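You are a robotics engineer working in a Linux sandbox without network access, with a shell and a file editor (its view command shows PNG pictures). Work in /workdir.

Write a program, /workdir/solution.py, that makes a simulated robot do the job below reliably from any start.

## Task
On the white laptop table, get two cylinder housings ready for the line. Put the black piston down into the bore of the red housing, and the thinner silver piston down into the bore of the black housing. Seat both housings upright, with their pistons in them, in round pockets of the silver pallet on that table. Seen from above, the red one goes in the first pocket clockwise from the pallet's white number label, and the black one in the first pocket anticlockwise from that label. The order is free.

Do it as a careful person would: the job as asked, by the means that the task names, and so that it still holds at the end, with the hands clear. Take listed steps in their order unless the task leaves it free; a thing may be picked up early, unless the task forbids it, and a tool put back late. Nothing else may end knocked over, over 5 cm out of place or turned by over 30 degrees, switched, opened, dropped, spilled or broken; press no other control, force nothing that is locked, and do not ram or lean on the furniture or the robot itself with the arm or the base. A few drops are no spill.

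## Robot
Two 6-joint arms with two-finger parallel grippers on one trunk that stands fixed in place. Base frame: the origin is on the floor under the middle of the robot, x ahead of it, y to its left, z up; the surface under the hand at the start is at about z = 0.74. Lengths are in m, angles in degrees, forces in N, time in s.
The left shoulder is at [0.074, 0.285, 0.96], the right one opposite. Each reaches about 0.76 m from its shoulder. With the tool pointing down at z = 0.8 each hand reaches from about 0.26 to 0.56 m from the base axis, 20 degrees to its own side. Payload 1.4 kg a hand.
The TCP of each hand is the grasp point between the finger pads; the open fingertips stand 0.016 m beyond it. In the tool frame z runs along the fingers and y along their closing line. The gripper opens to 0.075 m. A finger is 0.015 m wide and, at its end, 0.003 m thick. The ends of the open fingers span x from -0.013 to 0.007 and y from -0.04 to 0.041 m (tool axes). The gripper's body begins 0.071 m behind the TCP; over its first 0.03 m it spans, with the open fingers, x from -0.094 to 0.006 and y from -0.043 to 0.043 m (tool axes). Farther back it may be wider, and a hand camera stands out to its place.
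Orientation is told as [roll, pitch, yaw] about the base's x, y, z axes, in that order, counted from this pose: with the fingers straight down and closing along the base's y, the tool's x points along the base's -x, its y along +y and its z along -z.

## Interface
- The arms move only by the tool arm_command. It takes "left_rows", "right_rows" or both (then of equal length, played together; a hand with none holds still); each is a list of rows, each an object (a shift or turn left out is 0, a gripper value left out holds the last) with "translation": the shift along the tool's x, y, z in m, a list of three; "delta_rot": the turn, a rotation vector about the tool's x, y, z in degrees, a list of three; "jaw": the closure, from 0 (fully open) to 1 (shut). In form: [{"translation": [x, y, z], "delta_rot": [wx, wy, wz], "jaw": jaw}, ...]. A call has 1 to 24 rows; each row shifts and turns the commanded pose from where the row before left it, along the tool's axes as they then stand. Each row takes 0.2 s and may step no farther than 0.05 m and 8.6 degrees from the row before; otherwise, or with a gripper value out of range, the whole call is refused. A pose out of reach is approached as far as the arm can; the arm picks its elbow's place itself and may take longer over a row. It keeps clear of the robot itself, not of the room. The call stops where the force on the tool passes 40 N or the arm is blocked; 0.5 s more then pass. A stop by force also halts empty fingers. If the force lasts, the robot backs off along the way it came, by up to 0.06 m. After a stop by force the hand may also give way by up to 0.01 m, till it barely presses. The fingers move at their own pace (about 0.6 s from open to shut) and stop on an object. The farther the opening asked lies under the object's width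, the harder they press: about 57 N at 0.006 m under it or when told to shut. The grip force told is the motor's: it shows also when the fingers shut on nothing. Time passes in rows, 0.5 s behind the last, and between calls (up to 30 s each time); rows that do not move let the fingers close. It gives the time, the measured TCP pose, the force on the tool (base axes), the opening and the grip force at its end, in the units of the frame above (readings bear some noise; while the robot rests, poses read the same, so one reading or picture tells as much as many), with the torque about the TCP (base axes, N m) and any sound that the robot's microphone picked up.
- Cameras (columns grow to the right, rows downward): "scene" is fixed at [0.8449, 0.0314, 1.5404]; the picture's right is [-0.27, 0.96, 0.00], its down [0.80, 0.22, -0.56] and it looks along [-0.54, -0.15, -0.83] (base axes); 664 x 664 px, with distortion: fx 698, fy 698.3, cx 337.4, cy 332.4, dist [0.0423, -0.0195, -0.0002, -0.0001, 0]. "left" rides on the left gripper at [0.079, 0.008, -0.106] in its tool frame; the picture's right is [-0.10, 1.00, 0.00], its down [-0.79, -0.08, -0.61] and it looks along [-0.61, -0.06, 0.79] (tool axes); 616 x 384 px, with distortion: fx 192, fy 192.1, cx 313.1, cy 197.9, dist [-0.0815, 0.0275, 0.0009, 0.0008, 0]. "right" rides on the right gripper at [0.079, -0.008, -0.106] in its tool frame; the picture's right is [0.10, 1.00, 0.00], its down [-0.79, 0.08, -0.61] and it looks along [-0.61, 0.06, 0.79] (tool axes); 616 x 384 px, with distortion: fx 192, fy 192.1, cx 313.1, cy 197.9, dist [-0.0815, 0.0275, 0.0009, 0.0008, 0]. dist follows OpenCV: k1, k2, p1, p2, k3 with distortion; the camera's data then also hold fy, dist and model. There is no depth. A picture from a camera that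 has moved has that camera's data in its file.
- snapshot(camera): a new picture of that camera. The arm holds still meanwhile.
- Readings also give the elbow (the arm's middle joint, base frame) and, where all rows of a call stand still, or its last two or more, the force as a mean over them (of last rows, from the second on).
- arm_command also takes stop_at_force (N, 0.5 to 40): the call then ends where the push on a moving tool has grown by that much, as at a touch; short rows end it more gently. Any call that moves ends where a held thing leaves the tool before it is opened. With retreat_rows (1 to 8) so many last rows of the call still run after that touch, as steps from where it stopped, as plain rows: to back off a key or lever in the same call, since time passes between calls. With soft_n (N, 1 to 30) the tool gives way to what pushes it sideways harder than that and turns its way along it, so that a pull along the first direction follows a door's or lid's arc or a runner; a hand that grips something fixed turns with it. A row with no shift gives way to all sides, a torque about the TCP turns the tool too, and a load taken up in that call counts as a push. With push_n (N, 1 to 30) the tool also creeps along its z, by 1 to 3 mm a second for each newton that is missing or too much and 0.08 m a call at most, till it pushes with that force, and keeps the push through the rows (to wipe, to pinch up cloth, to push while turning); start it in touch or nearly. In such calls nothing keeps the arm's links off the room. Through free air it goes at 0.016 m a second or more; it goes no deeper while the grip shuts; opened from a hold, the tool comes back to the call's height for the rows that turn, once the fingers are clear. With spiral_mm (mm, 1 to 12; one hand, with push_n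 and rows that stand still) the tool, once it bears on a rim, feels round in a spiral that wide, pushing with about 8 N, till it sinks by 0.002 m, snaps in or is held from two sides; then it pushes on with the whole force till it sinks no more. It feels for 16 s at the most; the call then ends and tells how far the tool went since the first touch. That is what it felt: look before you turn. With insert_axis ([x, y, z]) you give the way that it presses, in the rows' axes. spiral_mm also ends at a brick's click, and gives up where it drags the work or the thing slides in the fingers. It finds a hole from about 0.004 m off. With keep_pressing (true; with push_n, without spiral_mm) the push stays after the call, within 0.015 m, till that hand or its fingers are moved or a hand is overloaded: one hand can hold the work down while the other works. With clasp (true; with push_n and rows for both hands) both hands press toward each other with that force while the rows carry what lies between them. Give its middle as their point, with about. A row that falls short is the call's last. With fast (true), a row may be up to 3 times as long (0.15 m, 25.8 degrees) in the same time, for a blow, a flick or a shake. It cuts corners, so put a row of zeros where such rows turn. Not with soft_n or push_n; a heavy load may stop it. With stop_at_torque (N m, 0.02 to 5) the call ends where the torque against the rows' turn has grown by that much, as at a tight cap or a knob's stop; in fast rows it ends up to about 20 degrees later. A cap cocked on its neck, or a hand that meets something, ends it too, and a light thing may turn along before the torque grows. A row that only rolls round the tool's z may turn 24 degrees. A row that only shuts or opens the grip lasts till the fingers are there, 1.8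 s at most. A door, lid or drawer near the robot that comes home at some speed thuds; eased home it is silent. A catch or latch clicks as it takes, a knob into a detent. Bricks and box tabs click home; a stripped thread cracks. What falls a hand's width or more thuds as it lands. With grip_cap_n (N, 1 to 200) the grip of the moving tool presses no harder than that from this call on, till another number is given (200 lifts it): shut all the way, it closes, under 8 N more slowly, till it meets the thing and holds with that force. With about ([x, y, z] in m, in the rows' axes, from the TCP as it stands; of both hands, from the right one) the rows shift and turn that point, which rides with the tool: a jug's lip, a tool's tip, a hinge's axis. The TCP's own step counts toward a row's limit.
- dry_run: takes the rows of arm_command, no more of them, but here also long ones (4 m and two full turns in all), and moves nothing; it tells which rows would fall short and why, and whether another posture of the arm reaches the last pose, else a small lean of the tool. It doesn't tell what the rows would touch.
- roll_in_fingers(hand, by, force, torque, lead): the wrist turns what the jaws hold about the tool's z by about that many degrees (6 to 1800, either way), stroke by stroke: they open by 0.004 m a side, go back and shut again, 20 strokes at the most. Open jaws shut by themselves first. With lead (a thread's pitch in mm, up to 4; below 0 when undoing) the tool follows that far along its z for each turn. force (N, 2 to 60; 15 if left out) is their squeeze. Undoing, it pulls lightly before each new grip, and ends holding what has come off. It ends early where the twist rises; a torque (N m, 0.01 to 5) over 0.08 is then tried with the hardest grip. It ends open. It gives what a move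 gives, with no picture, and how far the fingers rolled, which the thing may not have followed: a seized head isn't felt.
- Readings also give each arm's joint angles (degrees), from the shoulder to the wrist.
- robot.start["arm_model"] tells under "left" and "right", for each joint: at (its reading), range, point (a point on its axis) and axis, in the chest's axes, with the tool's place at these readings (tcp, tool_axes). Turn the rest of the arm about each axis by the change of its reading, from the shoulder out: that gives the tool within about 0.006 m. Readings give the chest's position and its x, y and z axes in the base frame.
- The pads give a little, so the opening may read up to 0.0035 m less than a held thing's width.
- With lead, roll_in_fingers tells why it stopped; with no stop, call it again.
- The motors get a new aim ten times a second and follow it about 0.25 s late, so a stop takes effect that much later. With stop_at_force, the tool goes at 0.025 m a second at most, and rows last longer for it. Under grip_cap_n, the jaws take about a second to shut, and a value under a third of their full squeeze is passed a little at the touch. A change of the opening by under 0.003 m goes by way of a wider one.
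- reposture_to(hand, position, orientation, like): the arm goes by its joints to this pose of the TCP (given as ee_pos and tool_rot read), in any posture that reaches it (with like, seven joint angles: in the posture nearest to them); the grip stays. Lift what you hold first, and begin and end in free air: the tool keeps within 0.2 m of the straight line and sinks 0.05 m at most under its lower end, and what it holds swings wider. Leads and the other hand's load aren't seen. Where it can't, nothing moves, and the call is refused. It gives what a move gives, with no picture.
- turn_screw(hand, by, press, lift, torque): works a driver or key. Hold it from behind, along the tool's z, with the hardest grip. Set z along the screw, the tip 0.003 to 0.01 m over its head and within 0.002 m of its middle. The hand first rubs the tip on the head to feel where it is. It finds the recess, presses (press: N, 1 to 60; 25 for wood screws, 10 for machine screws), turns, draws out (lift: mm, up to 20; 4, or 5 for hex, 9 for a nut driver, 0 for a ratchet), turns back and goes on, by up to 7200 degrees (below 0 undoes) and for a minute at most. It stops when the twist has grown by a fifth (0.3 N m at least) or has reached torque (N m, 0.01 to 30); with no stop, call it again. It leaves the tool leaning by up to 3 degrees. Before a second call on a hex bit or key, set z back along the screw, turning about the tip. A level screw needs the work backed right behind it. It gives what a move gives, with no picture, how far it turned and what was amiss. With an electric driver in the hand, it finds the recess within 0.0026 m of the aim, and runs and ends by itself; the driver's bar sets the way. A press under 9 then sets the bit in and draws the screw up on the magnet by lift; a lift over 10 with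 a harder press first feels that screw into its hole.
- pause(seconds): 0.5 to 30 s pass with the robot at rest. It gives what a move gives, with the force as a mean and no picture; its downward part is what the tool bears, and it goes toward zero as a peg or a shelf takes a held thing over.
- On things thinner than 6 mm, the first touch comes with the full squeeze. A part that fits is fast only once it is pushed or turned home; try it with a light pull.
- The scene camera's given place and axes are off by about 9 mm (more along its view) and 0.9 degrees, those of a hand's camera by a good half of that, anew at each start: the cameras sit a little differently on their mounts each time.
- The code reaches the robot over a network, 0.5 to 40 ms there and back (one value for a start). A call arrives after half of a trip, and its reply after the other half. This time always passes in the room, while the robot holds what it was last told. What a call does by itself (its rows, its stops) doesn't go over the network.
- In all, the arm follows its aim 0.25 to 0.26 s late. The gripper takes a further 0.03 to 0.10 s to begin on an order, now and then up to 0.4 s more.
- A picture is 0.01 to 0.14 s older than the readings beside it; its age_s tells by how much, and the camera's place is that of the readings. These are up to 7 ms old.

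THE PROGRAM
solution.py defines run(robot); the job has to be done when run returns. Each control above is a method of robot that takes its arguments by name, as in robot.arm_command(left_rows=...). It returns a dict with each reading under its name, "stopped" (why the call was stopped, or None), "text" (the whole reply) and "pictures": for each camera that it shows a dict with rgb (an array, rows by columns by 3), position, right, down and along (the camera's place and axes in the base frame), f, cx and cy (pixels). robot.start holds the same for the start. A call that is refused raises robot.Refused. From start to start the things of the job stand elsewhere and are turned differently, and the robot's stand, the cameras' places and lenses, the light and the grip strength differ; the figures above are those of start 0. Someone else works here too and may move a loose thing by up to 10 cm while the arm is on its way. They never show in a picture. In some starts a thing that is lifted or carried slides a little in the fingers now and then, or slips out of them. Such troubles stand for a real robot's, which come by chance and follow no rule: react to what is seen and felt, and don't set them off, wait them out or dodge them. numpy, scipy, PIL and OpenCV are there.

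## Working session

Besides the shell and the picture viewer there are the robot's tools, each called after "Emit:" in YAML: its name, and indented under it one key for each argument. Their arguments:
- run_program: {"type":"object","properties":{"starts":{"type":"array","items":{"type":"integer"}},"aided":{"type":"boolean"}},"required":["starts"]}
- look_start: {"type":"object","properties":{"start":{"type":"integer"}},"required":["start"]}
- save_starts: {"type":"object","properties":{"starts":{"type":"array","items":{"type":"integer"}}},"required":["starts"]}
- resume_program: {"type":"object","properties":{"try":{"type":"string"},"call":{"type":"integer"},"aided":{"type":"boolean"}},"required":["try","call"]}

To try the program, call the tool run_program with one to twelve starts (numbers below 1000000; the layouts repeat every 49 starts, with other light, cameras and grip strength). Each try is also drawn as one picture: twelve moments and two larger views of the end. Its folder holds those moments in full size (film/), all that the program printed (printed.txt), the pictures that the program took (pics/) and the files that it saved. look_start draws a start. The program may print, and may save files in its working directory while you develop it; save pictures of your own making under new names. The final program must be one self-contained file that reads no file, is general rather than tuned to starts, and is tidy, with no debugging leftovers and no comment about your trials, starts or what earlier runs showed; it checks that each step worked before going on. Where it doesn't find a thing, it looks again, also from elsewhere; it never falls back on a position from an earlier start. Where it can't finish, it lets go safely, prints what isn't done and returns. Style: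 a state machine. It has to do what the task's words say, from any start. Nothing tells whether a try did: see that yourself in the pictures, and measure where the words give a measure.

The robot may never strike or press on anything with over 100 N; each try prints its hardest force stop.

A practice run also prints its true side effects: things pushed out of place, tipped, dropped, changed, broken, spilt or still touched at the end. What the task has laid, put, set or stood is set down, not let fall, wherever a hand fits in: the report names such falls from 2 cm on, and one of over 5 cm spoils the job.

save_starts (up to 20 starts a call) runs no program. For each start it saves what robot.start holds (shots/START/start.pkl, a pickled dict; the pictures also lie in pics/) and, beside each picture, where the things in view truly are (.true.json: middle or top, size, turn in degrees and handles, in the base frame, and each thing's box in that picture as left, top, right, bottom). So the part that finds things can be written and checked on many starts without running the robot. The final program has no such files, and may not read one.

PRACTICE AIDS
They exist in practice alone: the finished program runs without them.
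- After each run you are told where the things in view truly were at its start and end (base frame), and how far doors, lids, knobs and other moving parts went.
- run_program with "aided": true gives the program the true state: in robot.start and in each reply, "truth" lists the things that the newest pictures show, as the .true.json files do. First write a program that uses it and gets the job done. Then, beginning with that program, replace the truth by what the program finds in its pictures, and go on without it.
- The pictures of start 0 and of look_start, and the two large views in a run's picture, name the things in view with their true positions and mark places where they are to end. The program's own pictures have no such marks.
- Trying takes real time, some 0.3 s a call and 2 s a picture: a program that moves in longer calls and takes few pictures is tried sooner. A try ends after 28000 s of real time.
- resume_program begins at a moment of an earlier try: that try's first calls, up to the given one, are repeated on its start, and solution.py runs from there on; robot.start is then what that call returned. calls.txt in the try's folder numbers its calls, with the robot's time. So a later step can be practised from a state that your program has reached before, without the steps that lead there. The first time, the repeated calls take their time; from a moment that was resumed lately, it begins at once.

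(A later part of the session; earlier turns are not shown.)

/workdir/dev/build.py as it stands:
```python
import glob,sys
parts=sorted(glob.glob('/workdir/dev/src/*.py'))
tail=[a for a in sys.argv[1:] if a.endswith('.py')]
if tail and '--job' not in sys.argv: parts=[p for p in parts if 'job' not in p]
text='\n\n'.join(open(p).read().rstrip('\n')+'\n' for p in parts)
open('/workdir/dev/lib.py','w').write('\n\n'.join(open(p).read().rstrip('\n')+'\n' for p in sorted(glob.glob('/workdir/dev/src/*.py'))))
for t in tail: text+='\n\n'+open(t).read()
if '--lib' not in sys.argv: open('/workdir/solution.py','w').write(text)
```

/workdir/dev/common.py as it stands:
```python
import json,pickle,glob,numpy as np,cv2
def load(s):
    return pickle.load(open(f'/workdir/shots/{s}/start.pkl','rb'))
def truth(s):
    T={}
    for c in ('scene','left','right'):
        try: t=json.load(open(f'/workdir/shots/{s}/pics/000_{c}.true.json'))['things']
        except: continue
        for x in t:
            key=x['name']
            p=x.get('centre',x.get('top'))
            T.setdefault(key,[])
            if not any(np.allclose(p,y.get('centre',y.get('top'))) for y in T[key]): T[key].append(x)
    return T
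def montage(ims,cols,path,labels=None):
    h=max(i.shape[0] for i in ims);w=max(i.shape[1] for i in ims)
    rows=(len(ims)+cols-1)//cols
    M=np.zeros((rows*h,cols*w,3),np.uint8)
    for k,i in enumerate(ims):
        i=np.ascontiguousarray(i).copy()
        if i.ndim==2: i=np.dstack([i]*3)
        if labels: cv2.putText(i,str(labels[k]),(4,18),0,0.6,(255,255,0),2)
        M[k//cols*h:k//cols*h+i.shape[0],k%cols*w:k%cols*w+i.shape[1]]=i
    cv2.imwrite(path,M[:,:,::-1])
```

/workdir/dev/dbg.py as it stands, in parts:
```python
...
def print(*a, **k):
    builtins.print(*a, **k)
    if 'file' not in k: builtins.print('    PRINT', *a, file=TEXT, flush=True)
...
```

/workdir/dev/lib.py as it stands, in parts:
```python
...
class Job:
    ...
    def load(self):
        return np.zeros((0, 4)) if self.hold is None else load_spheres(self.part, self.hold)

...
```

```bash
cd /workdir/dev; cat dbg.py; awk '/^ *143\.[0-9]* /,0' ../runs/050_start514/log.txt | head -5; grep -n "approach" ../runs/050_start514/log.txt | head
```

```text
# ---- debugging tail
import pickle, time
np.set_printoptions(precision=1, suppress=True, linewidth=200)
LOG, TEXT, CUR = [], open('log.txt', 'w'), dict(t=0, truth=None, job=None, state='')
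def say(*a): print(*a, file=TEXT, flush=True)
import builtins
def print(*a, **k):
    builtins.print(*a, **k)
    if 'file' not in k: builtins.print('    PRINT', *a, file=TEXT, flush=True)
def truth_of(p):
    ts = CUR['truth'] or []
    get = lambda n: [t for t in ts if t['name'].startswith(n)]
    c = get({'black housing': 'small-bore housing', 'black piston': 'large piston', 'silver piston': 'small piston'}.get(str(p), 'large-bore housing'))
    k = get('fourth pocket' if p in (RED_HOUSING, BLACK_PISTON) else 'second pocket')
    if not c or not k: return ''
    t = min(c, key=lambda t: length(np.subtract(t['centre'], k[0]['top'])))
    return f"TRUE {(np.subtract(t['centre'], k[0]['top']) / MM).round()} t{t['tilt']}"
def keep(view, kind, **more):
    J = CUR['job']
    LOG.append(dict(k='look', n=sum(e['k'] == 'look' for e in LOG), kind=kind, state=CUR['state'], part=str(J.part), rgb=view.rgb.astype(np.uint8), t=CUR['t'],
                    view={k: x for k, x in vars(view).items() if k not in ('rgb', 'light', 'smoothed')}, parts={str(p): x for p, x in J.world.parts.items()},
                    laptop=J.world.laptop.angle, pallet=J.world.pallet, cell=J.world.cell, hold=J.hold, truth=CUR['truth'], placed=[str(p) for p in J.world.placed], **more))
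    say('    look', LOG[-1]['n'], kind)
class Spy:
    def __init__(s, robot): s.r = robot; s.start = robot.start; s.Refused = robot.Refused; s.calls = 0
    def __getattr__(s, name):
        def call(**k):
            r = getattr(s.r, name)(**k); s.calls += 1
            CUR['t'] = r.get('time_s', CUR['t']); CUR['truth'] = r.get('truth', CUR['truth']); CUR['reply'] = r
            if name == 'reposture_to' and CUR['state'] != 'survey': say('    anchored', r['stopped'])
            if name == 'arm_command':
                side = 'left' if 'left_rows' in k else 'right'
                LOG.append(dict(k='cmd', call=s.calls, state=CUR['state'], rows=len(k[side + '_rows']), t=CUR['t'], f=r[side + '_contact_force'], pos=r[side + '_ee_pos'], w=r[side + '_width']))
                if r['stopped'] or 'out of reach' in r['text'] or 'sound' in r['text']: say('    STOP/SOUND', r['stopped'], [l for l in r['text'].split('\n') if 'reach' in l or 'sound' in l], r[side + '_contact_force'])
            return r
        return call
def wrap(cls, name, after=None, before=None):
    f = getattr(cls, name)
    def g(self, *a, **k):
        b = before and before(self, *a, **k)
        r = f(self, *a, **k)
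        if after: after(r, b, self, *a, **k)
        return r
    g.__name__ = name; setattr(cls, name, g)
wrap(Arm, 'look', lambda v, b, A: keep(v, A.side, read=A.read, width=A.width, mount=A.mount, offsets=A.offsets, tool=A.tool, doubt=A.doubt.copy(), shoulder=A.shoulder))
wrap(Job, 'scene_view', lambda v, b, J: keep(v, 'scene'))
def state_before(J, name):
    if name == 'land': say(f'    finger height {finger_height(J.hold)/MM:.1f}')
    CUR['state'] = name; say(f"{CUR['t']:6.1f} c{J.robot.calls} {name} {J.part} {J.arm.side[0]} w{J.arm.width/MM:.1f} q{(J.arm.read/DEG).round()} cpu{time.process_time():.0f}")
    if name == 'approach':
        T = J.grasp.tool(J.part, J.world.parts[J.part]); ax = J.world.parts[J.part][:3, 2]
        say(f'    grasp cost {J.grasp.cost:.1f} lean {lean_of(ax@T[:3,:3])/DEG:.0f} skew {np.arcsin(ax@T[:3,1])/DEG:.0f} far {(J.grasp.stops[0]-J.grasp.stops[2])[:3,3]/MM} at {J.world.parts[J.part][:3,3]/MM} tilt {tilt_of(J.world.parts[J.part])/DEG:.0f}')
    if name == 'grip': say('    grasp error (tool)', (J.arm.tool[:3, 3] - J.grasp.tool(J.part, J.world.parts[J.part])[:3, 3]) @ J.arm.tool[:3, :3] / MM)
    if name == 'land': say(f'    slide cost {J.step.cost:.1f} tilt {J.step.tilt/DEG:.0f} off', off(J), 'droop', J.arm.droop / DEG)
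def off(J):
    u = heading(J.step.plane); return np.array([u, np.cross(Z, u), Z]) @ ((J.arm.tool @ J.hold)[:3, 3] - J.planner.entry(J.part)) / MM
for n in 'survey choose calibrate find_pallet search examine approach grip lift carry align land slide release inspect straighten put_aside tip_lid sight_lid swing_lid recover give_up finish'.split():
    wrap(Job, n, before=functools.partial(state_before, name=n))
wrap(Job, 'press', lambda r, b, J, *a: say('    pressed to', off(J), CUR['reply'][J.arm.side + '_contact_force']))
def travelled(r, b, A, postures, pace, frozen=(), in_air=True):
    e = length((tool_pose(A.base, postures[-1]) - A.tool)[:3, 3]) / MM
    LOG.append(dict(k='travel', state=CUR['state'], in_air=in_air, short=e, res=postures[-1] - A.joints, q=A.read, droop=A.droop))
    if in_air and e > 8: say(f'    short by {e:.0f}', (postures[-1] - A.joints) / DEG)
wrap(Arm, 'travel', travelled)
wrap(Arm, 'nudge', None, lambda A, *a: say('    before nudge', off(CUR['job'])))
wrap(Arm, 'find_mount', lambda r, b, A, v: say('    mount', r, A.mount[:3, 3] / MM))
wrap(Arm, 'correct', lambda r, b, A, v, fit, truth, known, noise: say(f'    correct sup {fit.support:.2f} ev {fit.evidence:.0f} dev', (twist_between(fit.pose, truth) * np.r_[[1e3] * 3, [57.3] * 3])[known], 'offs', A.offsets * np.r_[[57.3] * 6, 1e3, 1e3]))
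wrap(Observer, 'pallet', lambda r, b, O, *a: say('    pallet', r, 'moved', (twist_between(b, O.world.pallet) * np.r_[[1e3] * 3, [57.3] * 3])[[0, 1, 5]]), lambda O, *a: O.world.pallet)
wrap(Observer, 'part', lambda r, b, O, v, p, *a, **k: say('    part', r, 'moved', (O.world.parts[p][:3, 3] - b[:3, 3]) / MM, f'tilt {tilt_of(O.world.parts[p])/DEG:.0f}'), lambda O, v, p, *a, **k: O.world.parts[p])
wrap(Observer, 'hold', lambda r, b, O, v, p, h: say('    hold', r[:3, 3] / MM, f'lean {lean_of(r[:3,2])/DEG:.1f} change', (r[:3, 3] - h[:3, 3]) / MM, f'{(lean_of(r[:3,2])-lean_of(h[:3,2]))/DEG:.1f}', 'KEPT' if r is h else '', f'est {((O.arm.tool@r@frame(.5*p.height*Z))[:3,3]-O.world.seat(O.world.housing_for.get(p,p))[:3,3])/MM} t{tilt_of(O.arm.tool@r)/DEG:.0f}' if CUR['state'] == 'align' else '', truth_of(p) if CUR['state'] == 'align' else ''))
wrap(Observer, 'seating', lambda r, b, O, v, p: say(f'    seating {r[0]:.2f}', truth_of(p)))
wrap(Observer, 'housing', lambda r, b, O, v, p, *a: say('    housing', r, (O.world.parts[p][:3, 3] - O.world.seat(p)[:3, 3]) / MM, f'tilt {tilt_of(O.world.parts[p])/DEG:.1f}'))
wrap(Observer, 'piston_seated', lambda r, b, O, v, p: say('    piston', r, CUR['shift'], truth_of(p)))
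def spy_fn(name, after):
    f = globals()[name]
    def g(*a, **k):
        r = f(*a, **k); after(r, *a, **k); return r
    globals()[name] = g
spy_fn('best_shift', lambda r, v, sh, g, s: isinstance(sh, RodEnd) and CUR.update(shift=((r[0][:3, 3] - g[:3, 3]) / MM, round(float(r[1]), 1))))
spy_fn('fit_part', lambda r, v, p, g, *a, **k: CUR['state'] not in ('survey', 'search') and say(f'      fit {p} x{len(g)}', r and f'merit {r.merit:.2f} sup {r.support:.2f} seen {r.seen:.2f} ev {r.evidence:.0f} z {r.pose[2,3]/MM:.1f} tilt {tilt_of(r.pose)/DEG:.1f}'))
spy_fn('search_part', lambda r, v, p, c, h, fl, *a: r and r.merit > .5 and say(f'      search {p} floor {fl:.3f} merit {r.merit:.2f} sup {r.support:.2f}', r.pose[:3, 3] / MM, round(tilt_of(r.pose) / DEG)))
wrap(Observer, 'laptop', lambda r, b, O, v: say('    laptop moved', (twist_between(b, O.world.cell) * np.r_[[1e3] * 3, [57.3] * 3])[[0, 1, 5]]), lambda O, v: O.world.cell)
spy_fn('discover', lambda r, v, W, p, *a: say('    discover', p, r, r and W.parts[p][:3, 3] / MM, r and round(tilt_of(W.parts[p]) / DEG)))
spy_fn('search_pallet', lambda r, *a: say(f'    search_pallet {r.support:.2f}', r.pose[:3, 3] / MM, round(bearing(r.pose[:3, 0]) / DEG)))
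spy_fn('lodged', lambda r, p, s: say('    lodged', r is not None and r / MM, truth_of(p)))
def true_lid():
    return [(t['name'], t.get('now'), t.get('centre'), t.get('yaw')) for t in CUR['truth'] or [] if t['name'].startswith('laptop') and 'key' not in t['name']]
wrap(Observer, 'lid', lambda r, b, O, v: say('    lid', r, round(O.world.laptop.angle / DEG, 1), 'cell moved', (twist_between(b, O.world.cell) * np.r_[[1e3] * 3, [57.3] * 3])[[0, 1, 5]], true_lid()[:1]), lambda O, v: O.world.cell)
wrap(Stroke, 'angle', lambda r, b, S, c, t: say(f'    stroke angle {r/DEG:.1f}', CUR['reply'][CUR['job'].arm.side + '_contact_force'], 'off', (carry(inverse(c @ Laptop(r).lid) @ t, S.on_tool) - S.on_lid) / MM))
def run(robot):
    J = CUR['job'] = Job(Spy(robot))
    try: J.run()
    except Exception:
        import traceback; say(traceback.format_exc()); raise
    finally: pickle.dump(LOG, open('log.pkl', 'wb'))
 143.5 c110 choose silver piston r w12.3 q[29. 34. 93. 24. -1.  4.] cpu21
 143.5 c110 approach black piston r w12.3 q[29. 34. 93. 24. -1.  4.] cpu22
    grasp cost 4.1 lean 50 skew -16 far [-37.8 -11.4  45.1] at [ 754.5 -101.2  740. ] tilt 0
    look 29 right
      fit black piston x1 merit 1.07 sup 0.73 seen 1.00 ev 31 z 738.8 tilt 1.9
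27:  29.8 c14 approach black housing r w75.1 q[ 33.  38.  84.  49.  -2. -13.] cpu9
52:  40.9 c24 approach black housing r w56.0 q[-3. 57. 56. 44. -1.  4.] cpu11
101:  70.9 c50 approach red housing r w55.6 q[29. 39. 84. 33. -1.  4.] cpu15
150: 109.1 c81 approach silver piston r w56.1 q[ 23.  19. 116.  22.  -0.   4.] cpu19
202: 143.5 c110 approach black piston r w12.3 q[29. 34. 93. 24. -1.  4.] cpu22
226: 164.1 c131 approach black piston r w23.8 q[ 13.  56.  69.  -0.  -8. -23.] cpu23
248: 181.4 c141 approach black piston r w23.8 q[-30. -26.  95.  70.  -0.  -0.] cpu31
303: 274.3 c176 approach black piston r w74.7 q[-11. -31. 136.  32.  23.  29.] cpu48
370: 363.6 c209 approach black piston r w23.6 q[-30. -25.  95.  70.  -0.  -0.] cpu75
```

```bash
cd /workdir/dev; cat src/60_plan.py
```

```text
# ---------------------------------------------------------------- planning
# A hold is the pose of a held part in the tool frame. The pads keep the part's axis in their plane, so a
# hold has one angle, its lean: how far the fingers lean from the vertical when the part is upright.

OPENING = {"housing": 56 * MM, "piston": 24 * MM}
RELEASE = {"housing": 56 * MM, "piston": 12 * MM}                   # wider, fingers in a bore would grip it from inside
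FINGERTIP_Z = 16 * MM
FAR, NEAR, AT_PART = range(3)                                       # the stops on the way to a grasp
STAND_OFFS = np.array([60, 28, 0]) * MM

# Spheres (x, y, z, radius in mm) that fill a finger, with y counted outward from its pad, and the hand.
FINGER_SPHERES = np.array(
    [(x, size, z, size) for xs, z, size in (((-1, 5), 14.5, 1.7), ((-7, -1, 4.5), 8, 2.3), ((-16, -6, 4), 0, 2.8),
                                            ((-25, -11, 3), -11, 4), ((-35, -16, 2), -24, 5.5), ((-49, -24, 0), -39, 8),
                                            ((-84, -62, -32, -2), -57, 11)) for x in xs]) * MM
HAND_SPHERES = np.array(
    [(x, y, -77, 11) for x in (-83, -63, -43, -23, -3) for y in (-33, -11, 11, 33) if abs(y) > 20 or abs(x + 43) > 30]
    + [(x, y, z, 3) for x in (-91, 4) for y in (-40, 40) for z in (-73, -84)]
    + [(-44, 0, z, 31) for z in (-105, -130)] + [(-80, 0, -96, 17)] + [(x, 0, -124, 7) for x in range(0, 75, 15)]) * MM
CAMERA_SPHERE = np.array([0, 0, -18, 19]) * MM

# A part goes into its hole tilted: it lands short of the hole and slides toward its low edge till that edge
# finds the far wall. Each step gives its foot's place ahead of and above the pocket's floor or the bore's mouth,
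# and the share of the tilt. From the landing on they aim beyond what the part can reach, so the soft arm presses.
SLIDES = {"housing": np.array([(-7, 14, 1), (-7, 1, 1), (0, -1, 1), (7, -2, 1), (3, -5, 0)]) * [MM, MM, 1],
          "piston": np.array([(-6, 10, 1), (-6, -3, 1), (1, -6, 1), (4, -10, 1), (0.5, -10, 0.35)]) * [MM, MM, 1]}
SLIDE_TILTS = {"housing": {8: 0, -8: 8}, "piston": {20: 0, 12: 0.3, 28: 0.3, -14: 7}}         # degrees: cost
SKEWS = {"housing": np.radians([0, 8]), "piston": np.radians([0, 8, 16, 25, 35, 45])}
CLEAR_OF_DISC = np.radians([-80, 125])                              # at other leans the pads meet a piston's disc first
DETOUR_COST = 6.0
# The ranges of a bent grasp: the tool's azimuth, lean and roll; where the pads meet the part, across and from their
# tips; the slant of the first draw back; and the shift and the turn of the second.
BENT_GRASP = np.r_[np.radians([(-200, 200), (0, 75), (-200, 200)]), np.array([(-7, 3), (3, 6)]) * MM,
                   np.radians([(-80, 80)]), np.array([(-70, 70), (-70, 70), (0, 70)]) * MM, np.radians([(-25, 25)] * 3)]
HARD_GRASP, RISKY_GRASP, HOPELESS_GRASP = 6.0, 12.0, 60.0           # costs
# The open fingers straddle the top of the laptop's lid. The far pad draws it forward and the near fingertip pushes
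# it back: for each way, the point of the tool and the point of the lid that touch.
LID_TOUCHES = {-1: np.array([(0, 37.5, -14), (0, 245, 7)]) * MM, 1: np.array([(0, -37.5, 16), (0, 228, -5)]) * MM}
LID_PLAY = 4 * DEG                                                  # how far short of the lid the fingers come and go


def skew_cost(part, skew):
    return (skew / (12 * DEG if part.kind == "piston" else 9 * DEG)) ** 2


def lean_of(axes_in_tool):
    return np.arctan2(-axes_in_tool[..., 0], -axes_in_tool[..., 2])


def hold_with(origin, lean):
    return frame(origin, tool_axes(0, lean, 0).T)


def squared_up(part, hold):
    """The hold as the closed pads make it: centred between them, with the part's axis in their plane."""
    turned = hold_with(np.zeros(3), lean_of(hold[:3, 2]))
    return shifted(turned, carry(hold, part.grip_point) * [1, 0, 1] - carry(turned, part.grip_point))


def finger_height(hold):
    """How far the fingertips stay above the foot of a held part."""
    return carry(inverse(hold), Fingers.corners)[:, 2].min()


def load_spheres(part, hold):
    """Spheres that fill a held part, in the tool frame."""
    size = 4 * MM
    around = (part.radius - size) * heading(np.arange(8) * 45 * DEG)
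    levels = (size,) if part.kind == "piston" else (size, part.height - size)
    points = np.vstack([around + z * Z for z in levels])
    return np.c_[carry(hold, points), np.full(len(points), size)]


@dataclass
class Grasp:
    cost: float
    stops: np.ndarray           # poses of the tool on the way in, counted from the part's grip point

    @property
    def axes(self):
        return self.stops[..., AT_PART, :3, :3]

    def tool(self, part, pose, stop=AT_PART):
        return shifted(self.stops[..., stop, :, :], carry(pose, part.grip_point))


@dataclass
class Slide:
    cost: float
    spin: float                 # bearing of the hand
    plane: float                # bearing of the plane in which the arm bends
    tilt: float

    def tool(self, hold, target, step):
        ahead, up, share = step
        origin = target + np.asarray(np.sign(self.tilt) * ahead)[..., None] * heading(self.plane) + up * Z
        axes = turns(Z, self.plane) @ turns(Y, share * self.tilt) @ turns(Z, self.spin - self.plane)
        return frame(origin, axes) @ inverse(hold)

    def progress(self, foot, target):
        """How far a part's foot is ahead of and above the target."""
        return np.sign(self.tilt) * (foot - target) @ heading(self.plane), (foot - target)[2]


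@dataclass
class SetDown:
    cost: float
    pose: np.ndarray            # of the part as it touches the table


@dataclass
class Stroke:
    axes: np.ndarray            # of the tool in the cell's frame, while the lid is upright
    on_tool: np.ndarray
    on_lid: np.ndarray

    def tool(self, cell, angle, clear=0.0):
        """The tool's pose for an angle of the lid, with which it turns a little; `clear` draws it back."""
        axes = turns(X, 0.3 * (angle - 90 * DEG)) @ self.axes
        touch = carry(Laptop(angle).lid, self.on_lid)
        return cell @ frame(touch - np.einsum("...ij,...j", axes, self.on_tool + clear * Z), axes)

    def angle(self, cell, tool):
        """The angle of the lid if the finger bears on it."""
        touch = carry(inverse(cell) @ tool, self.on_tool) - Laptop.hinge
        return bearing(touch[1:]) - bearing(self.on_lid[1:])


class Planner:
    """Chooses poses and ways for one arm that keep clear of all that the world holds."""

    def __init__(self, arm, world):
        self.arm, self.world = arm, world

    def strain(self, postures, opening, margins, without=(), load=np.zeros((0, 4)), near_lid=False):
        """Cost of postures for coming near things and joint limits; infinite where they touch or are out of reach.

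        `margins` are the gaps wished for at the fingers with their load, and at the rest of the arm.
        """
        costs = joint_strain(postures - self.arm.offsets[:6])
        for stop in self.arm.stopped_at:
            costs += 4 * np.nan_to_num(np.exp(-0.5 * (length(postures - stop) / (8 * DEG)) ** 2))
        valid = np.isfinite(costs)
        links = link_frames(self.arm.base, postures[valid])
        fingers = [(FINGER_SPHERES + [0, opening / 2, 0, 0]) * [1, side, 1, 1] for side in (-1, 1)]
        camera = np.r_[carry(self.arm.mount, CAMERA_SPHERE[:3]), CAMERA_SPHERE[3]]
        forearm = [(x, 0, FOREARM[2], 0.048) for x in np.linspace(0, FOREARM[0], 5)]
        wrist = [(0, 0, 0, 0.046)] + [(WRIST_LINK, 0, z, 0.036) for z in (0, 0.03, 0.058)]
        groups = [(links[-1], np.vstack([*fingers, load]), margins[0]),
                  (links[-1], np.vstack([HAND_SPHERES, camera]), margins[1]),
                  (links[2], np.array(forearm), margins[1]), (links[3], np.array(wrist), margins[1])]
        zones = [self.world.station_zone()] + [self.world.lid_zone()] * (not near_lid)
        solids = [TABLE, *self.world.obstacles(without), *zones]
        lack = np.zeros((len(solids), valid.sum()))
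        for (origins, axes), spheres, wished in groups:
            middle = spheres[:, :3].mean(0)
            size = (length(spheres[:, :3] - middle) + spheres[:, 3]).max()
            for solid, worst in zip(solids, lack):
                near = solid.distance(origins + axes @ middle) < size + wished
                gaps = solid.distance(origins[near, None] + spheres[:, :3] @ axes[near].swapaxes(1, 2)) - spheres[:, 3]
                worst[near] = np.maximum(worst[near], 1 - gaps.min(1) / wished)
        costs[valid] += np.sum(3 * lack ** 2 + 30 * (lack - 0.7).clip(0) + 1000 * (lack - 1).clip(0), 0)
        return costs

    def close_strain(self, tools, opening, most=25, **options):
        """The strain of tool poses for work close to things, with a preference for a straight wrist."""
        postures = solve_joints(self.arm.base, tools)
        costs = self.strain(postures, opening, (8 * MM, 20 * MM), **options)
        costs += np.nan_to_num(0.5 * postures[..., WRIST_YAW] ** 2 + 0.15 * postures[..., ROLL] ** 2)
        return np.where(costs < most, costs, np.inf)

    def way(self, goal, margin, load):
        """Postures from here to a goal, or None. Where the direct way is narrow, the arm is lifted at the shoulder."""
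        start, best = self.arm.joints, None
        strain = functools.partial(self.strain, opening=self.arm.width, margins=(margin, margin + 10 * MM), load=load)
        at_start, at_goal = strain(np.array([start, goal]))
        least = 1.2 * max(50, at_start, np.nan_to_num(at_goal, posinf=0))
        for lift in np.outer([0, 20, 40, 60], np.eye(6)[SHOULDER]) * DEG:
            corners = [start, start - lift, goal - lift, goal] if lift.any() else [start, goal]
            postures, worst = self.way_through(corners, strain)
            if worst < least:
                best, least = postures, worst - 3
            if least < 8:
                break
        return best

    def way_through(self, corners, strain):
        """The straight way in joint angles through postures, raised or drawn in where need be; and its worst strain."""
        arm = self.arm
        stretches = [arm.rows_to(start, end, 0.55) for start, end in zip(corners, corners[1:])]
        line = np.vstack([corners[0], *stretches, corners[-1]])
        rises = np.array([0, 10, 20, 32, 46, 62, 80, 100, 125, 155, 190, 230]) * MM
        pulls = np.array([0, 20, 45, 80, 125]) * MM
        shifts = rises[:, None, None] * Z - pulls[:, None] * heading(line[:, SWING])[:, None, None]
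        tools = shifted(tool_pose(arm.base, line)[:, None, None], shifts)
        postures = solve_joints(arm.base, tools)
        postures[:, 0, 0] = line
        costs = strain(postures)
        costs[[0, -1], 0, 0] = 0
        nodes, edges = np.arange(costs.size).reshape(costs.shape), []
        for step in itertools.product((0, 1), (-1, 0, 1), (-1, 0, 1)):
            here, there = (tuple(slice(max(sign * d, 0), n + min(sign * d, 0)) for d, n in zip(step, costs.shape))
                           for sign in (-1, 1))
            distance = length(tools[there][..., :3, 3] - tools[here][..., :3, 3]) + 0.01
            weight = distance * (1 + costs[here] + costs[there])
            edges.append(np.stack([weight, nodes[here], nodes[there]]).reshape(3, -1))
        weights, starts, ends = np.hstack(edges)[:, np.isfinite(np.hstack(edges)[0])]
        graph = sparse.csr_matrix((weights, (starts.astype(int), ends.astype(int))), (costs.size,) * 2)
        before, route = dijkstra(graph, indices=0, return_predecessors=True)[1], [nodes[-1, 0, 0]]
        while route[-1] > 0:
            route.append(before[route[-1]])
        if route[-1] < 0:
            return None, np.inf
        return list(postures.reshape(-1, 6)[route[-2::-1]]), costs.flat[route].max()

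    def viewpoint(self, target, distance, lean, roll, side, margin, load):
        """A posture from which the hand's camera sees a place from about this distance, or None.

        `side` is how far the hand is wished to point aside from the line from the shoulder to the place.
        """
        arm = self.arm
        rolls = [0] if len(load) else span(60 * DEG, 30 * DEG)
        aside, leans, rolled, farther = grid(span(90 * DEG, 15 * DEG), np.arange(-20, 51, 5) * DEG, rolls,
                                             [1, 1.2, 1.5, 1.9]).T
        axes = tool_axes(bearing(target - arm.base) + aside, leans, roll + rolled)
        sights = (axes @ unit(np.array([-0.33, 0, 1]))) * distance * farther[:, None]
        postures = solve_joints(arm.base, frame(target - sights - axes @ arm.mount[:3, 3], axes))
        costs = self.strain(postures, arm.width, (margin, margin), load=load)
        costs += (aside - side) ** 2 + 3 * (leans - lean) ** 2 + 3 * rolled ** 2 + 2 * (farther - 1)
        costs += 12 * screened(self.world.obstacles(), target - sights, target)
        return postures[costs.argmin()] if costs.min() < 16 else None

    def slide(self, part, hold):
        """The best way to slide a part that is held so into its place, or None."""
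        target = self.entry(part)
        aside, tilts = grid(span(100 * DEG, 10 * DEG), list(SLIDE_TILTS[part.kind])).T
        spins = bearing(target - self.arm.base) + aside
        upright = solve_joints(self.arm.base, frame(target, turns(Z, spins)) @ inverse(hold), stretch=True)
        planes = np.nan_to_num(upright[:, SWING])
        slides, steps = Slide(0, spins, planes, tilts * DEG), SLIDES[part.kind]
        sunk = steps[-1] * [0, part.kind == "piston", 1]
        without = [part, self.world.housing_for.get(part)]
        costs = np.max([self.close_strain(slides.tool(hold, target, step), OPENING[part.kind], without=without)
                        for step in (steps[0] + [0, 0.02, 0], steps[0], steps[0] + [0.015, -0.009, 0], sunk)], 0)
        lean = lean_of(hold[:3, 2]) - tilts * DEG
        costs += [SLIDE_TILTS[part.kind][tilt] for tilt in tilts] + 2 * (lean - 15 * DEG) ** 2 + 0.5 * aside ** 2
        costs += (min(lean_of(hold[:3, 2]) / DEG + 8, 0) / 6) ** 2      # the camera would look along the part's axis
        best = costs.argmin()
        return Slide(costs[best], spins[best], planes[best], tilts[best] * DEG) if np.isfinite(costs[best]) else None

    def entry(self, part):
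        """The place from which the steps of a part's slide are counted."""
        seat = self.world.seat(part)[:3, 3]
        return seat if part.kind == "housing" else seat + (RED_HOUSING.height - BORE_FLOOR) * Z

    def free_spots(self, part):
        """A few places on the table, well within reach, where a part can be set down and taken again."""
        spots = carry(self.world.cell, grid(np.arange(0.06, 0.35, 0.02), np.arange(-0.06, 0.39, 0.02), [0.005]))
        gaps = np.min([solid.distance(spots) for solid in self.world.obstacles([part])], 0) - part.radius
        costs = 30 * (0.05 - gaps).clip(0) + 6 * np.abs(length((spots - self.arm.base)[:, :2]) - 0.41)
        chosen = []
        for spot in spots[np.argsort(costs)][np.sort(costs) < 1.5]:
            if all(length(spot - other) > 0.07 for other in chosen):
                chosen.append(spot)
        return chosen[:4]

    def set_down(self, part, hold):
        """The best way to put a held part on the table: so that it comes to stand upright, or else on its side."""
        lying = part.lying_tilt
        options = [(tilt * DEG, (tilt / 20) ** 2) for tilt in range(-30, 31, 10)]
        options += [(-lying, DETOUR_COST), (lying, DETOUR_COST)]
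        poses, costs = [], []
        for rank, spot in enumerate(self.free_spots(part)):
            for (tilt, cost), aside in itertools.product(options, span(150 * DEG, 30 * DEG)):
                axes = turn((bearing(spot - self.arm.base) + aside) * Z) @ turn(tilt * Y)
                poses.append(frame(part.resting(spot, axes[:, 2], TABLE_Z)[:3, 3], axes))
                costs.append(cost + 0.1 * rank + (abs(tilt) == lying) * abs(np.cos(aside)))
        if not poses:
            return None
        tools = np.array(poses) @ inverse(hold)
        costs += np.max([self.close_strain(shifted(tools, up * Z), OPENING[part.kind], without=[part])
                         for up in (0, 0.04)], 0)
        return SetDown(costs.min(), poses[costs.argmin()]) if np.isfinite(costs.min()) else None

    def stroke(self, start, goal):
        """The best way to swing the laptop's lid from one angle to another, or None."""
        way = np.sign(goal - start)
        along, leans, sides = grid(np.arange(-330, -20, 20) * MM, np.arange(15, 46, 3) * DEG, [-1, 1]).T
        on_tool, on_lid = LID_TOUCHES[way]
        strokes = Stroke(tool_axes(-90 * DEG, leans, sides * 90 * DEG), on_tool + np.outer(sides - 1, on_tool * Y),
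                         on_lid + np.outer(along, X))
        tools = [strokes.tool(self.world.cell, angle, clear)
                 for angle in np.linspace(start - way * LID_PLAY, goal, 5) for clear in (0, STAND_OFFS[FAR])]
        costs = self.close_strain(np.array(tools), FULL_OPEN, without=[Screen], near_lid=True).max(0) + 10 * leans ** 2
        best = costs.argmin()
        if np.isfinite(costs[best]):
            return Stroke(strokes.axes[best], strokes.on_tool[best], strokes.on_lid[best])
        return None

    def blindness(self, tools, place, opening):
        """For each pose of the tool, the share of a small thing at a place that the hand's camera would not see."""
        in_tool = (ball(place, 8 * MM) - tools[:, None, :3, 3]) @ tools[:, :3, :3]
        behind_things = screened(self.world.obstacles(), (tools @ self.arm.mount)[:, :3, 3], place)
        return np.maximum(behind_things, 1 - self.arm.would_show(in_tool, opening).mean(-1))

    def brushing(self, part, motions):
        """For each motion of a part from where it rests, the cost of how much nearer that brings it to other things."""
        foot = carry(self.world.parts[part], 0.5 * part.cylinders[0][2] * Z)
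        moved = motions[..., :3, :3] @ foot + motions[..., :3, 3]
        near = [solid for solid in self.world.obstacles([part]) if solid.distance(foot) < 0.15]
        nearer = [min(solid.distance(foot), part.radius + 4 * MM) - solid.distance(moved) for solid in [TABLE, *near]]
        return 3 * (np.max(nearer, 0).clip(0) / (4 * MM)) ** 2

    def grasp_costs(self, part, grasps, most=25):
        """What each of an array of grasps costs at the part, on the way in and out, for a poor view and if skew."""
        pose, opening = self.world.parts[part], OPENING[part.kind]
        strain = functools.partial(self.close_strain, most=most, without=[part], near_lid=True)
        costs = strain(grasps.tool(part, pose), opening)
        if part.kind == "piston":
            costs[np.digitize(lean_of(pose[:3, 2] @ grasps.axes), CLEAR_OF_DISC) != 1] = np.inf
        left = np.isfinite(costs)
        if left.any():
            far, near, at_part = (grasps.tool(part, pose, stop)[left] for stop in (FAR, NEAR, AT_PART))
            way_in = np.array([between(at_part, near, 0.5), *(between(near, far, third / 3) for third in range(3))])
            costs[left] = (np.maximum(costs[left], strain(at_part, part.grip_width))
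                           + 0.7 * strain(way_in, opening).max(0) + 0.3 * strain(far, opening, near_lid=False)
                           + self.brushing(part, np.r_[way_in, far[None]] @ np.linalg.inv(at_part)).max(0)
                           + 1.5 * self.blindness(near, part.middle(pose), opening)
                           + 12 * self.blindness(far, part.middle(pose), opening))
        for failed in self.world.failed_grips[part]:
            costs += 1.5 * np.exp(4 * (np.sum(grasps.axes * failed, (1, 2)) - 3))
        return costs + skew_cost(part, np.arcsin(grasps.axes[:, :, 1] @ pose[:3, 2]))

    def grasps(self, part, skew):
        """For each lean at which a part can be taken, the best straight grasp whose closing line is so skew to it."""
        pose, found = self.world.parts[part], {}
        aside, leans, skews = grid(span(175 * DEG, 7 * DEG), span(145 * DEG, 5 * DEG), sorted({-skew, skew})).T
        spins = bearing(pose[:3, 3] - self.arm.base) + aside
        axes = upright_to(pose[:3, 2]) @ turns(Z, spins) @ turns(X, skews) @ tool_axes(0, leans, 0)
        downward = axes[:, 2, 2] < -0.45
        axes, leans = axes[downward, None], leans[downward]
        for (bite, shallow), slant in itertools.product(((6 * MM, 0), (3 * MM, 1.5)), (0, 3)):
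            away = unit(Z - slant * axes[..., 2] - axes[..., 1] * axes[..., 2:, 1])
            stops = frame(STAND_OFFS[:, None] * away - axes[..., 2] * (FINGERTIP_Z - bite), axes)
            costs = self.grasp_costs(part, Grasp(0, stops)) + shallow + 0.07 * slant
            for index in np.flatnonzero(np.isfinite(costs)):
                if leans[index] not in found or costs[index] < found[leans[index]].cost:
                    found[leans[index]] = Grasp(costs[index], stops[index])
        return sorted(found.values(), key=lambda grasp: grasp.cost)

    def bent_grasps(self, part, choices):
        """The grasps and bent ways in that rows of choices, within BENT_GRASP, stand for; each with its cost."""
        azimuth, lean, roll, off_middle, bite, slant = choices[:, :6].T
        axes = tool_axes(azimuth, lean, roll)
        at_part = frame(-off_middle[:, None] * axes[..., 0] - (FINGERTIP_Z - bite)[:, None] * axes[..., 2], axes)
        near = shifted(at_part, -STAND_OFFS[NEAR] * (axes @ turns(Y, slant))[..., 2])
        grasps = Grasp(0, np.stack([twisted(near, choices[:, 6:]), near, at_part], 1))
        costs = self.grasp_costs(part, grasps, np.inf)
        costs += 0.5 * (6 * MM - bite) / MM + (off_middle / (4 * MM)) ** 2 + np.sum(choices[:, 9:] ** 2, 1) / 0.3
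        return replace(grasps, cost=costs)

    def bent_grasp(self, part, seed):
        """A grasp for a narrow place, found by scattering tries ever more closely round the best ones so far."""
        random, (low, high) = np.random.default_rng(seed), BENT_GRASP.T
        choices = random.uniform(low, high, (40000, len(low)))
        for spread in np.geomspace(0.15, 0.01, 30):
            grasps = self.bent_grasps(part, choices)
            order = np.argsort(grasps.cost)[:25]
            steps = random.normal(0, spread, (500, len(low))) * (high - low) * (random.random((500, len(low))) < 0.35)
            choices = np.r_[choices[order], (random.choice(choices[order], 500) + steps).clip(low, high)]
        return Grasp(grasps.cost[order[0]], grasps.stops[order[0]])

    def pinch(self, part, pose):
        """The best grasp of the very end of a piston that is in its bore; of infinite cost if none will do."""
        aside, leans = grid(span(90 * DEG, 15 * DEG), np.arange(0, 51, 5) * DEG).T
        axes = tool_axes(bearing(pose[:3, 3] - self.arm.base) + aside, leans, 0)[:, None]
        stops = frame(STAND_OFFS[:, None] * Z - axes @ [2 * MM, 0, FINGERTIP_Z - MM], axes)
        tools = np.array([Grasp(0, stops).tool(part, pose, stop) for stop in (FAR, AT_PART)])
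        costs = self.close_strain(tools, OPENING[part.kind], without=[part, self.world.housing_for[part]]).max(0)
        best = np.argmin(costs + 3 * leans)
        return Grasp(costs[best], stops[best])

    def onward(self, part, hold, detour):
        """The better of sliding a held part into its place and setting it down for a new grip, or None."""
        slide = self.slide(part, hold)
        if slide and slide.cost < detour:
            return slide
        down = self.set_down(part, hold)
        steps = [slide, down and replace(down, cost=down.cost + detour)]
        return min(filter(None, steps), key=lambda step: step.cost, default=None)

    def with_onward(self, part, grasp, detour):
        """The grasp with the cost of the best putting down that it allows added to its own."""
        pose = self.world.parts[part]
        step = self.onward(part, squared_up(part, inverse(grasp.tool(part, pose)) @ pose), detour)
        return replace(grasp, cost=grasp.cost + (step.cost if step else np.inf))

    def grasp(self, part, detour, bent_too):
        """The grasp that is best together with the putting down that it allows; of infinite cost if none will do."""
        best, by_cost = Grasp(np.inf, None), operator.attrgetter("cost")
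        for skew in SKEWS[part.kind]:
            for grasp in self.grasps(part, skew) if skew_cost(part, skew) + 1 < best.cost else []:
                if grasp.cost < best.cost:
                    best = min(best, self.with_onward(part, grasp, detour), key=by_cost)
        if bent_too and best.cost > HARD_GRASP + detour:
            grasp = min((self.bent_grasp(part, seed) for seed in range(3)), key=by_cost)
            if grasp.cost < HOPELESS_GRASP:
                best = min(best, self.with_onward(part, grasp, detour), key=by_cost)
        return best

    def still_suits(self, grasp, part, planned):
        """Whether a grasp that was planned for one pose of a part will do for the pose that it has now."""
        pose = self.world.parts[part]
        if length(pose[:3, 3] - planned[:3, 3]) > 20 * MM or angle_between(pose[:3, 2], planned[:3, 2]) > 6 * DEG:
            return False
        return self.grasp_costs(part, replace(grasp, stops=grasp.stops[None]), np.inf)[0] < grasp.cost + 3
```

```bash
cd /workdir/dev; sed -n 202,250p ../runs/050_start514/log.txt | cut -c1-220; cat > /tmp/t.py <<'E'
import pickle,sys,numpy as np
np.set_printoptions(precision=1,suppress=True,linewidth=200)
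L=pickle.load(open('/workdir/runs/050_start514/log.pkl','rb'))
on=False
for e in L:
    if e.get('t',0)>143 : on=True
    if e.get('t',0)>170: break
    if not on: continue
    if e['k']=='travel': print('  travel',e['state'],round(e['short'],1),np.degrees(e['res']),np.degrees(e['q']),np.degrees(e['droop']))
    if e['k']=='cmd': print('cmd',e['t'],e['rows'],e['f'],e['pos'],e['w'])
    if e['k']=='look':
        print('look',e['n'],[ (t['name'],t['centre'],t.get('tilt')) for t in e['truth'] if t['name'].startswith('large piston')])
E
python /tmp/t.py; cat ../runs/048_start318/printed.txt
```

```text
 143.5 c110 approach black piston r w12.3 q[29. 34. 93. 24. -1.  4.] cpu22
    grasp cost 4.1 lean 50 skew -16 far [-37.8 -11.4  45.1] at [ 754.5 -101.2  740. ] tilt 0
    look 29 right
      fit black piston x1 merit 1.07 sup 0.73 seen 1.00 ev 31 z 738.8 tilt 1.9
      fit black piston x1 merit 1.07 sup 0.73 seen 1.00 ev 31 z 738.8 tilt 1.9
      fit black piston x48 merit 1.05 sup 0.70 seen 1.00 ev 28 z 739.6 tilt 3.8
    correct sup 0.73 ev 31 dev [1.6] offs [ 1.1  0.5 -0.4  3.3  1.4 -2.7 27.9 22. ]
    part True moved [6.  0.5 0. ] tilt 0
    look 30 right
      fit black piston x1 merit 0.98 sup 0.65 seen 1.00 ev 25 z 743.3 tilt 0.5
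    correct sup 0.65 ev 25 dev [-3.2] offs [ 1.1  0.7 -0.4  3.4  1.4 -2.8 27.6 22. ]
    part True moved [-8.5 -4.2  0. ] tilt 0
    look 31 right
      fit black piston x1 merit 0.96 sup 0.64 seen 1.00 ev 26 z 741.1 tilt 0.5
    correct sup 0.64 ev 26 dev [-1.] offs [ 1.1  0.8 -0.4  3.4  1.4 -2.8 27.5 21.9]
    part True moved [-2.  -3.4  0. ] tilt 0
 155.8 c122 grip black piston r w24.5 q[ 13.  73.  49.   2.  -8. -23.] cpu23
    grasp error (tool) [-4.8 -2.  -0.7]
    STOP/SOUND stopped in row 1 (right hand): the force on the tool passed its limit at 40 N (the readings are from after the stop); the commanded pose is now the measured one [] [12.1, 3.0, -2.4]
    PRINT grip: stopped in row 1 (right hand): the force on the tool passed its limit at 40 N (the readings are from after the stop); the commanded pose is now the measured one
 157.8 c124 recover black piston r w0.0 q[ 13.  73.  49.   2.  -8. -23.] cpu23
    anchored None
    anchored None
 164.1 c131 choose black piston r w23.8 q[ 13.  56.  69.  -0.  -8. -23.] cpu23
 164.1 c131 approach black piston r w23.8 q[ 13.  56.  69.  -0.  -8. -23.] cpu23
    grasp cost 3.0 lean 50 skew 0 far [-35.9  -9.2  47.2] at [ 750.  -108.3  740. ] tilt 0
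    short by 9 [ 0.1  1.  -0.3  0.2  0.6  0.4]
    look 32 right
      fit black piston x1 merit 0.20 sup 0.25 seen 1.00 ev 3 z 740.3 tilt 0.2
      fit black piston x1 merit 0.20 sup 0.25 seen 1.00 ev 3 z 740.3 tilt 0.2
      fit black piston x48 merit 0.41 sup 0.32 seen 1.00 ev 7 z 750.5 tilt 94.5
    part False moved [0. 0. 0.] tilt 0
 168.2 c135 search black piston r w23.8 q[13. 58. 66.  2. -2.  2.] cpu24
    look 33 right
    discover black piston False False False
 168.2 c136 search black piston r w23.8 q[13. 58. 66.  2. -2.  2.] cpu25
    short by 12 [ 0.4 -1.1  0.2 -0.2 -0.3  0. ]
    look 34 right
      search black piston floor 0.740 merit 0.57 sup 0.39 [ 843.5 -169.9  750.2] 102
    discover black piston False False False
 171.6 c138 search black piston r w23.8 q[14. 55. 67. 10. -0.  4.] cpu27
    look 35 scene
      search black piston floor 0.740 merit 0.53 sup 0.30 [506.4 -94.7 739.1] 2
      search black piston floor 0.764 merit 0.51 sup 0.49 [ 237.1 -655.9  766.9] 26
    discover black piston True [ 412.2 -140.3  802. ] 0
 181.4 c141 choose black piston r w23.8 q[-30. -26.  95.  70.  -0.  -0.] cpu30
 181.4 c141 approach black piston r w23.8 q[-30. -26.  95.  70.  -0.  -0.] cpu31
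    grasp cost 0.0 lean 35 skew 0 far [ 0.  0. 60.] at [ 412.2 -140.3  802. ] tilt 0
    look 36 right
cmd 143.5 3 [2.3, 0.8, 0.7] [0.4732, -0.0624, 0.8451] 0.0123
  travel inspect 1.7 [ 0.   0.4 -0.4  0.1  0.2  0.1] [29.3 34.5 92.7 24.4 -0.8  3.9] [ 0.   0.1  0.2 -0.1  0.1  0.1]
look 28 [('large piston', [0.741, -0.13, 0.752], 0)]
cmd 145.7 1 [-2.4, -2.6, -0.1] [0.4716, -0.0631, 0.8444] 0.0123
cmd 146.6 1 [-3.3, -2.8, -0.7] [0.4717, -0.0629, 0.8444] 0.0245
cmd 149.7 13 [-4.9, -0.7, 0.5] [0.6896, -0.1408, 0.8262] 0.0245
  travel approach 3.7 [-0.3  0.4 -0.4 -0.5 -0.4 -0.3] [ 13.8  58.3  68.9  -2.   -7.2 -22.7] [-0.2  0.4 -0.  -0.4 -0.2 -0.1]
look 29 [('large piston', [0.741, -0.13, 0.752], 0), ('large piston', [0.917, -0.063, 0.818], 0), ('large piston', [0.952, -0.098, 0.818], 0)]
cmd 151.2 2 [-10.1, -1.4, 1.6] [0.6999, -0.142, 0.824] 0.0245
  travel approach 2.1 [ 0.  -0.5  0.8 -0.3  0.   0.2] [ 13.4  60.8  64.7  -0.6  -7.9 -23.1] [-0.2  0.1  0.5 -0.6 -0.2 -0.1]
cmd 152.3 3 [-13.7, -3.6, 3.1] [0.7189, -0.1359, 0.8006] 0.0245
  travel approach 0.6 [-0.  -0.  -0.1  0.3 -0.   0.1] [ 13.5  68.9  54.3   1.7  -7.8 -23. ] [-0.2  0.1  0.5 -0.4 -0.2 -0.1]
look 30 [('large piston', [0.741, -0.13, 0.752], 0), ('large piston', [0.917, -0.063, 0.818], 0), ('large piston', [0.952, -0.098, 0.818], 0)]
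cmd 153.3 2 [-10.1, -2.0, 2.3] [0.7282, -0.1358, 0.7809] 0.0245
  travel approach 2.1 [ 0.1  0.1 -0.4  0.2  0.2  0.1] [ 13.3  74.3  47.9   2.7  -8.2 -23. ] [-0.2  0.1  0.2 -0.3 -0.2 -0.1]
look 31 [('large piston', [0.741, -0.13, 0.752], 0), ('large piston', [0.952, -0.098, 0.818], 0)]
cmd 154.3 2 [8.8, 2.2, -2.6] [0.7255, -0.139, 0.776] 0.0245
  travel approach 7.6 [ 0.1 -0.7  0.2 -0.2 -0.  -0. ] [ 13.1  74.   49.3   2.   -8.1 -23.1] [-0.2 -0.3  0.3 -0.4 -0.2 -0.1]
cmd 155.0 1 [10.8, 2.5, -2.9] [0.7255, -0.1381, 0.7778] 0.0245
  travel approach 5.8 [-0.  -0.4 -0.3  0.3 -0.1 -0.1] [ 13.2  73.6  49.8   1.6  -8.  -23. ] [-0.2 -0.5  0.3 -0.4 -0.2 -0.1]
cmd 155.8 1 [14.4, 3.3, -4.9] [0.7296, -0.1371, 0.788] 0.0245
  travel approach 5.2 [ 0.   0.   0.6 -0.1  0.2  0. ] [ 13.1  73.2  48.9   2.   -8.4 -23.2] [-0.2 -0.5  0.3 -0.4 -0.2 -0.1]
cmd 156.5 1 [-5.9, -1.3, 0.3] [0.7289, -0.1369, 0.7866] 0.0245
cmd 157.8 1 [12.1, 3.0, -2.4] [0.732, -0.1361, 0.7909] 0.0
cmd 159.3 1 [2.9, 1.0, -1.8] [0.7317, -0.1383, 0.7891] 0.0
cmd 160.2 1 [6.7, 0.7, -0.6] [0.7317, -0.1376, 0.7892] 0.0238
cmd 161.1 2 [11.7, 3.3, -2.4] [0.7105, -0.1405, 0.8037] 0.0238
  travel recover 1.2 [ 0.1  0.1 -0.4  0.1  0.3  0.2] [ 13.2  65.7  59.9  -1.   -8.3 -23.2] [-0.2 -0.4  0.1 -0.3 -0.2 -0.1]
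cmd 162.3 3 [7.9, 2.8, -1.4] [0.6905, -0.1465, 0.8265] 0.0238
  travel recover 1.9 [ 0.1 -0.2  0.1 -0.1  0.1  0.1] [ 13.1  57.9  69.9  -3.   -8.2 -23.1] [-0.2 -0.5  0.1 -0.3 -0.2 -0.1]
cmd 163.4 3 [-0.7, 0.3, -2.7] [0.6909, -0.1472, 0.8468] 0.0238
  travel recover 0.9 [ 0.1 -0.1  0.2 -0.1  0.1  0.1] [ 13.   55.9  68.8   0.   -8.2 -23.2] [-0.2 -0.5  0.1 -0.3 -0.2 -0.1]
cmd 165.3 1 [-0.5, 0.5, -1.6] [0.6911, -0.1473, 0.8457] 0.0238
cmd 166.1 1 [0.3, 0.5, -1.4] [0.6911, -0.1474, 0.8456] 0.0238
cmd 168.2 8 [-6.4, -1.1, -0.1] [0.6928, -0.1448, 0.84] 0.0238
  travel approach 9.5 [ 0.1  1.  -0.3  0.2  0.6  0.4] [13.1 57.9 65.8  1.6 -1.9  2.4] [-0.2  0.1 -0.1 -0.2  0.2  0.1]
look 32 [('large piston', [1.013, 0.308, 0.007], 104), ('large piston', [0.917, -0.063, 0.818], 0)]
look 33 [('large piston', [1.013, 0.308, 0.007], 104), ('large piston', [0.917, -0.063, 0.818], 0)]
approach: stopped in row 1 (right hand): the force on the tool passed its limit at 40 N (the readings are from after the stop); the commanded pose is now the measured one
grip: stopped in row 1 (right hand): the held thing left the tool; the commanded pose is now the measured one
Done: both housings are in their pockets, each with its piston.
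```

View /workdir/runs/050_start514/film/06_163s.png

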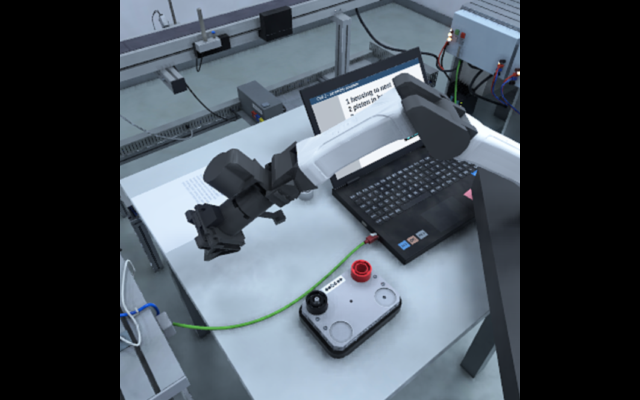

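```bash
cd /workdir/dev; cat v3.py; cat viz.py; python build.py --lib; python v3.py 050_start514:29:bp 050_start514:30:bp 050_start514:31:bp
```

```text
# v3.py run:look:part[:half] ... zoom on where a part truly is (plain picture)
from viz import *
import sys
ims=[];lab=[]
for a in sys.argv[1:]:
    run,n,*w=a.split(':');L=looks(run);e=L[int(n)];A,W,v=restore(e)
    part={'r':RED_HOUSING,'b':BLACK_HOUSING,'s':SPARE_HOUSING,'bp':BLACK_PISTON,'sp':SILVER_PISTON}[w[0]]
    t=None
    for k in sorted(range(len(L)),key=lambda k:abs(k-int(n))):
        t=true_part(L[k],part)
        if t: break
    c=np.array(t['centre']);uv=v.project(c);half=(float(w[1]) if len(w)>1 else .06)*v.scale(c)
    z=300/(2*half);lo=uv-half
    im=cv2.warpAffine(v.rgb,np.float32([[z,0,-lo[0]*z],[0,z,-lo[1]*z]]),(300,300),flags=cv2.INTER_CUBIC).clip(0,255)
    im=(255*(im/255)**.7).astype(np.uint8)
    ims.append(im[::-1,::-1].copy());lab.append(a[9:]+' '+e['state'][:4]+(' seen' if k==int(n) else ''))
    print(a,np.round(c*1000),k)
montage(ims,4,'/tmp/a.png',lab)
from lib import *
from common import montage,load,truth
import pickle
np.set_printoptions(precision=2,suppress=True,linewidth=200)
def show(view,items,size=300,pad=8,gain=None,box=None):
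    U=[];W=[]
    for shape,pose in items:
        e=shape.outline(carry(inverse(pose),view.eye));P,uv,n=in_picture(view,e,pose)
        off,st=nearest_steps(view.light@shape.channel,uv,n,e[:,9],1.5)
        U.append(uv);W.append(np.where(view.shows(uv),st**2/(st**2+shape.faint**2)/(1+(off/.375)**2),-1))
    uv=np.vstack(U);w=np.concatenate(W)
    c=(uv.min(0)+uv.max(0))/2;h=(uv.max(0)-uv.min(0)).max()/2+pad
    if box: c,h=np.array(box[:2]),box[2]
    z=size/(2*h);lo=c-h
    im=cv2.warpAffine(view.rgb,np.float32([[z,0,-lo[0]*z],[0,z,-lo[1]*z]]),(size,size),flags=cv2.INTER_CUBIC).clip(0,255)
    im=(255*(im/255)**.6 if gain is None else np.clip(150+(im/(np.median(im.reshape(-1,3),0)+1)-1)*150*gain,0,255)).astype(np.uint8)
    for a,k in zip(uv,w): cv2.circle(im,tuple(((a-lo)*z*8).clip(-1e5,1e5).astype(int)),8,(0,255,0) if k>.3 else (255,0,0) if k>=0 else (0,0,255),-1,cv2.LINE_AA,3)
    return im

def view_of(e):
    v=View.__new__(View);vars(v).update(e['view']);v.rgb=e['rgb'].astype(np.float32);v.light=(v.rgb/255)**GAMMA;v.smoothed=functools.cache(lambda c:cv2.GaussianBlur(v.rgb@np.float32(c),(0,0),.8));return v
def log(run): return pickle.load(open(f'/workdir/runs/{run}/log.pkl','rb'))
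NAMED={str(p):p for p in PARTS}
def looks(run): return [e for e in log(run) if e['k']=='look']
def tr(e,name,k=0):
    t=[t for t in e['truth'] if t['name']==name]
    return t[k] if len(t)>k else None
def restore(e):
    A=Arm.__new__(Arm);A.side=e['kind']
    if 'read' in e: A.read=e['read'];A.width=e['width'];A.mount=e['mount'];A.offsets=e['offsets'].copy();A.doubt=e['doubt'].copy();A.shoulder=e['shoulder']
    W=World();W.cell=e['cell'];W.pallet=e['pallet'];W.laptop=Laptop(e.get('laptop',125*DEG));W.parts={NAMED[k]:v for k,v in e['parts'].items()};W.placed={NAMED[k] for k in e['placed']}
    return A,W,view_of(e)
def true_part(e,part):
    ts=e['truth'] or []
    name={'black housing':'small-bore housing','black piston':'large piston','silver piston':'small piston'}.get(str(part),'large-bore housing')
    c=[t for t in ts if t['name']==name]
    if name=='large-bore housing':
        r=tr(e,'housing red')
        if r is None: return None if part==RED_HOUSING or len(c)!=1 else c[0]
        near=[t for t in c if length(np.subtract(t['centre'],r['top']))<.02]
        c=near if part==RED_HOUSING else [t for t in c if t not in near]
    return c[0] if c else None
050_start514:29:bp [ 741. -130.  752.] 29
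050_start514:30:bp [ 741. -130.  752.] 30
050_start514:31:bp [ 741. -130.  752.] 31
```

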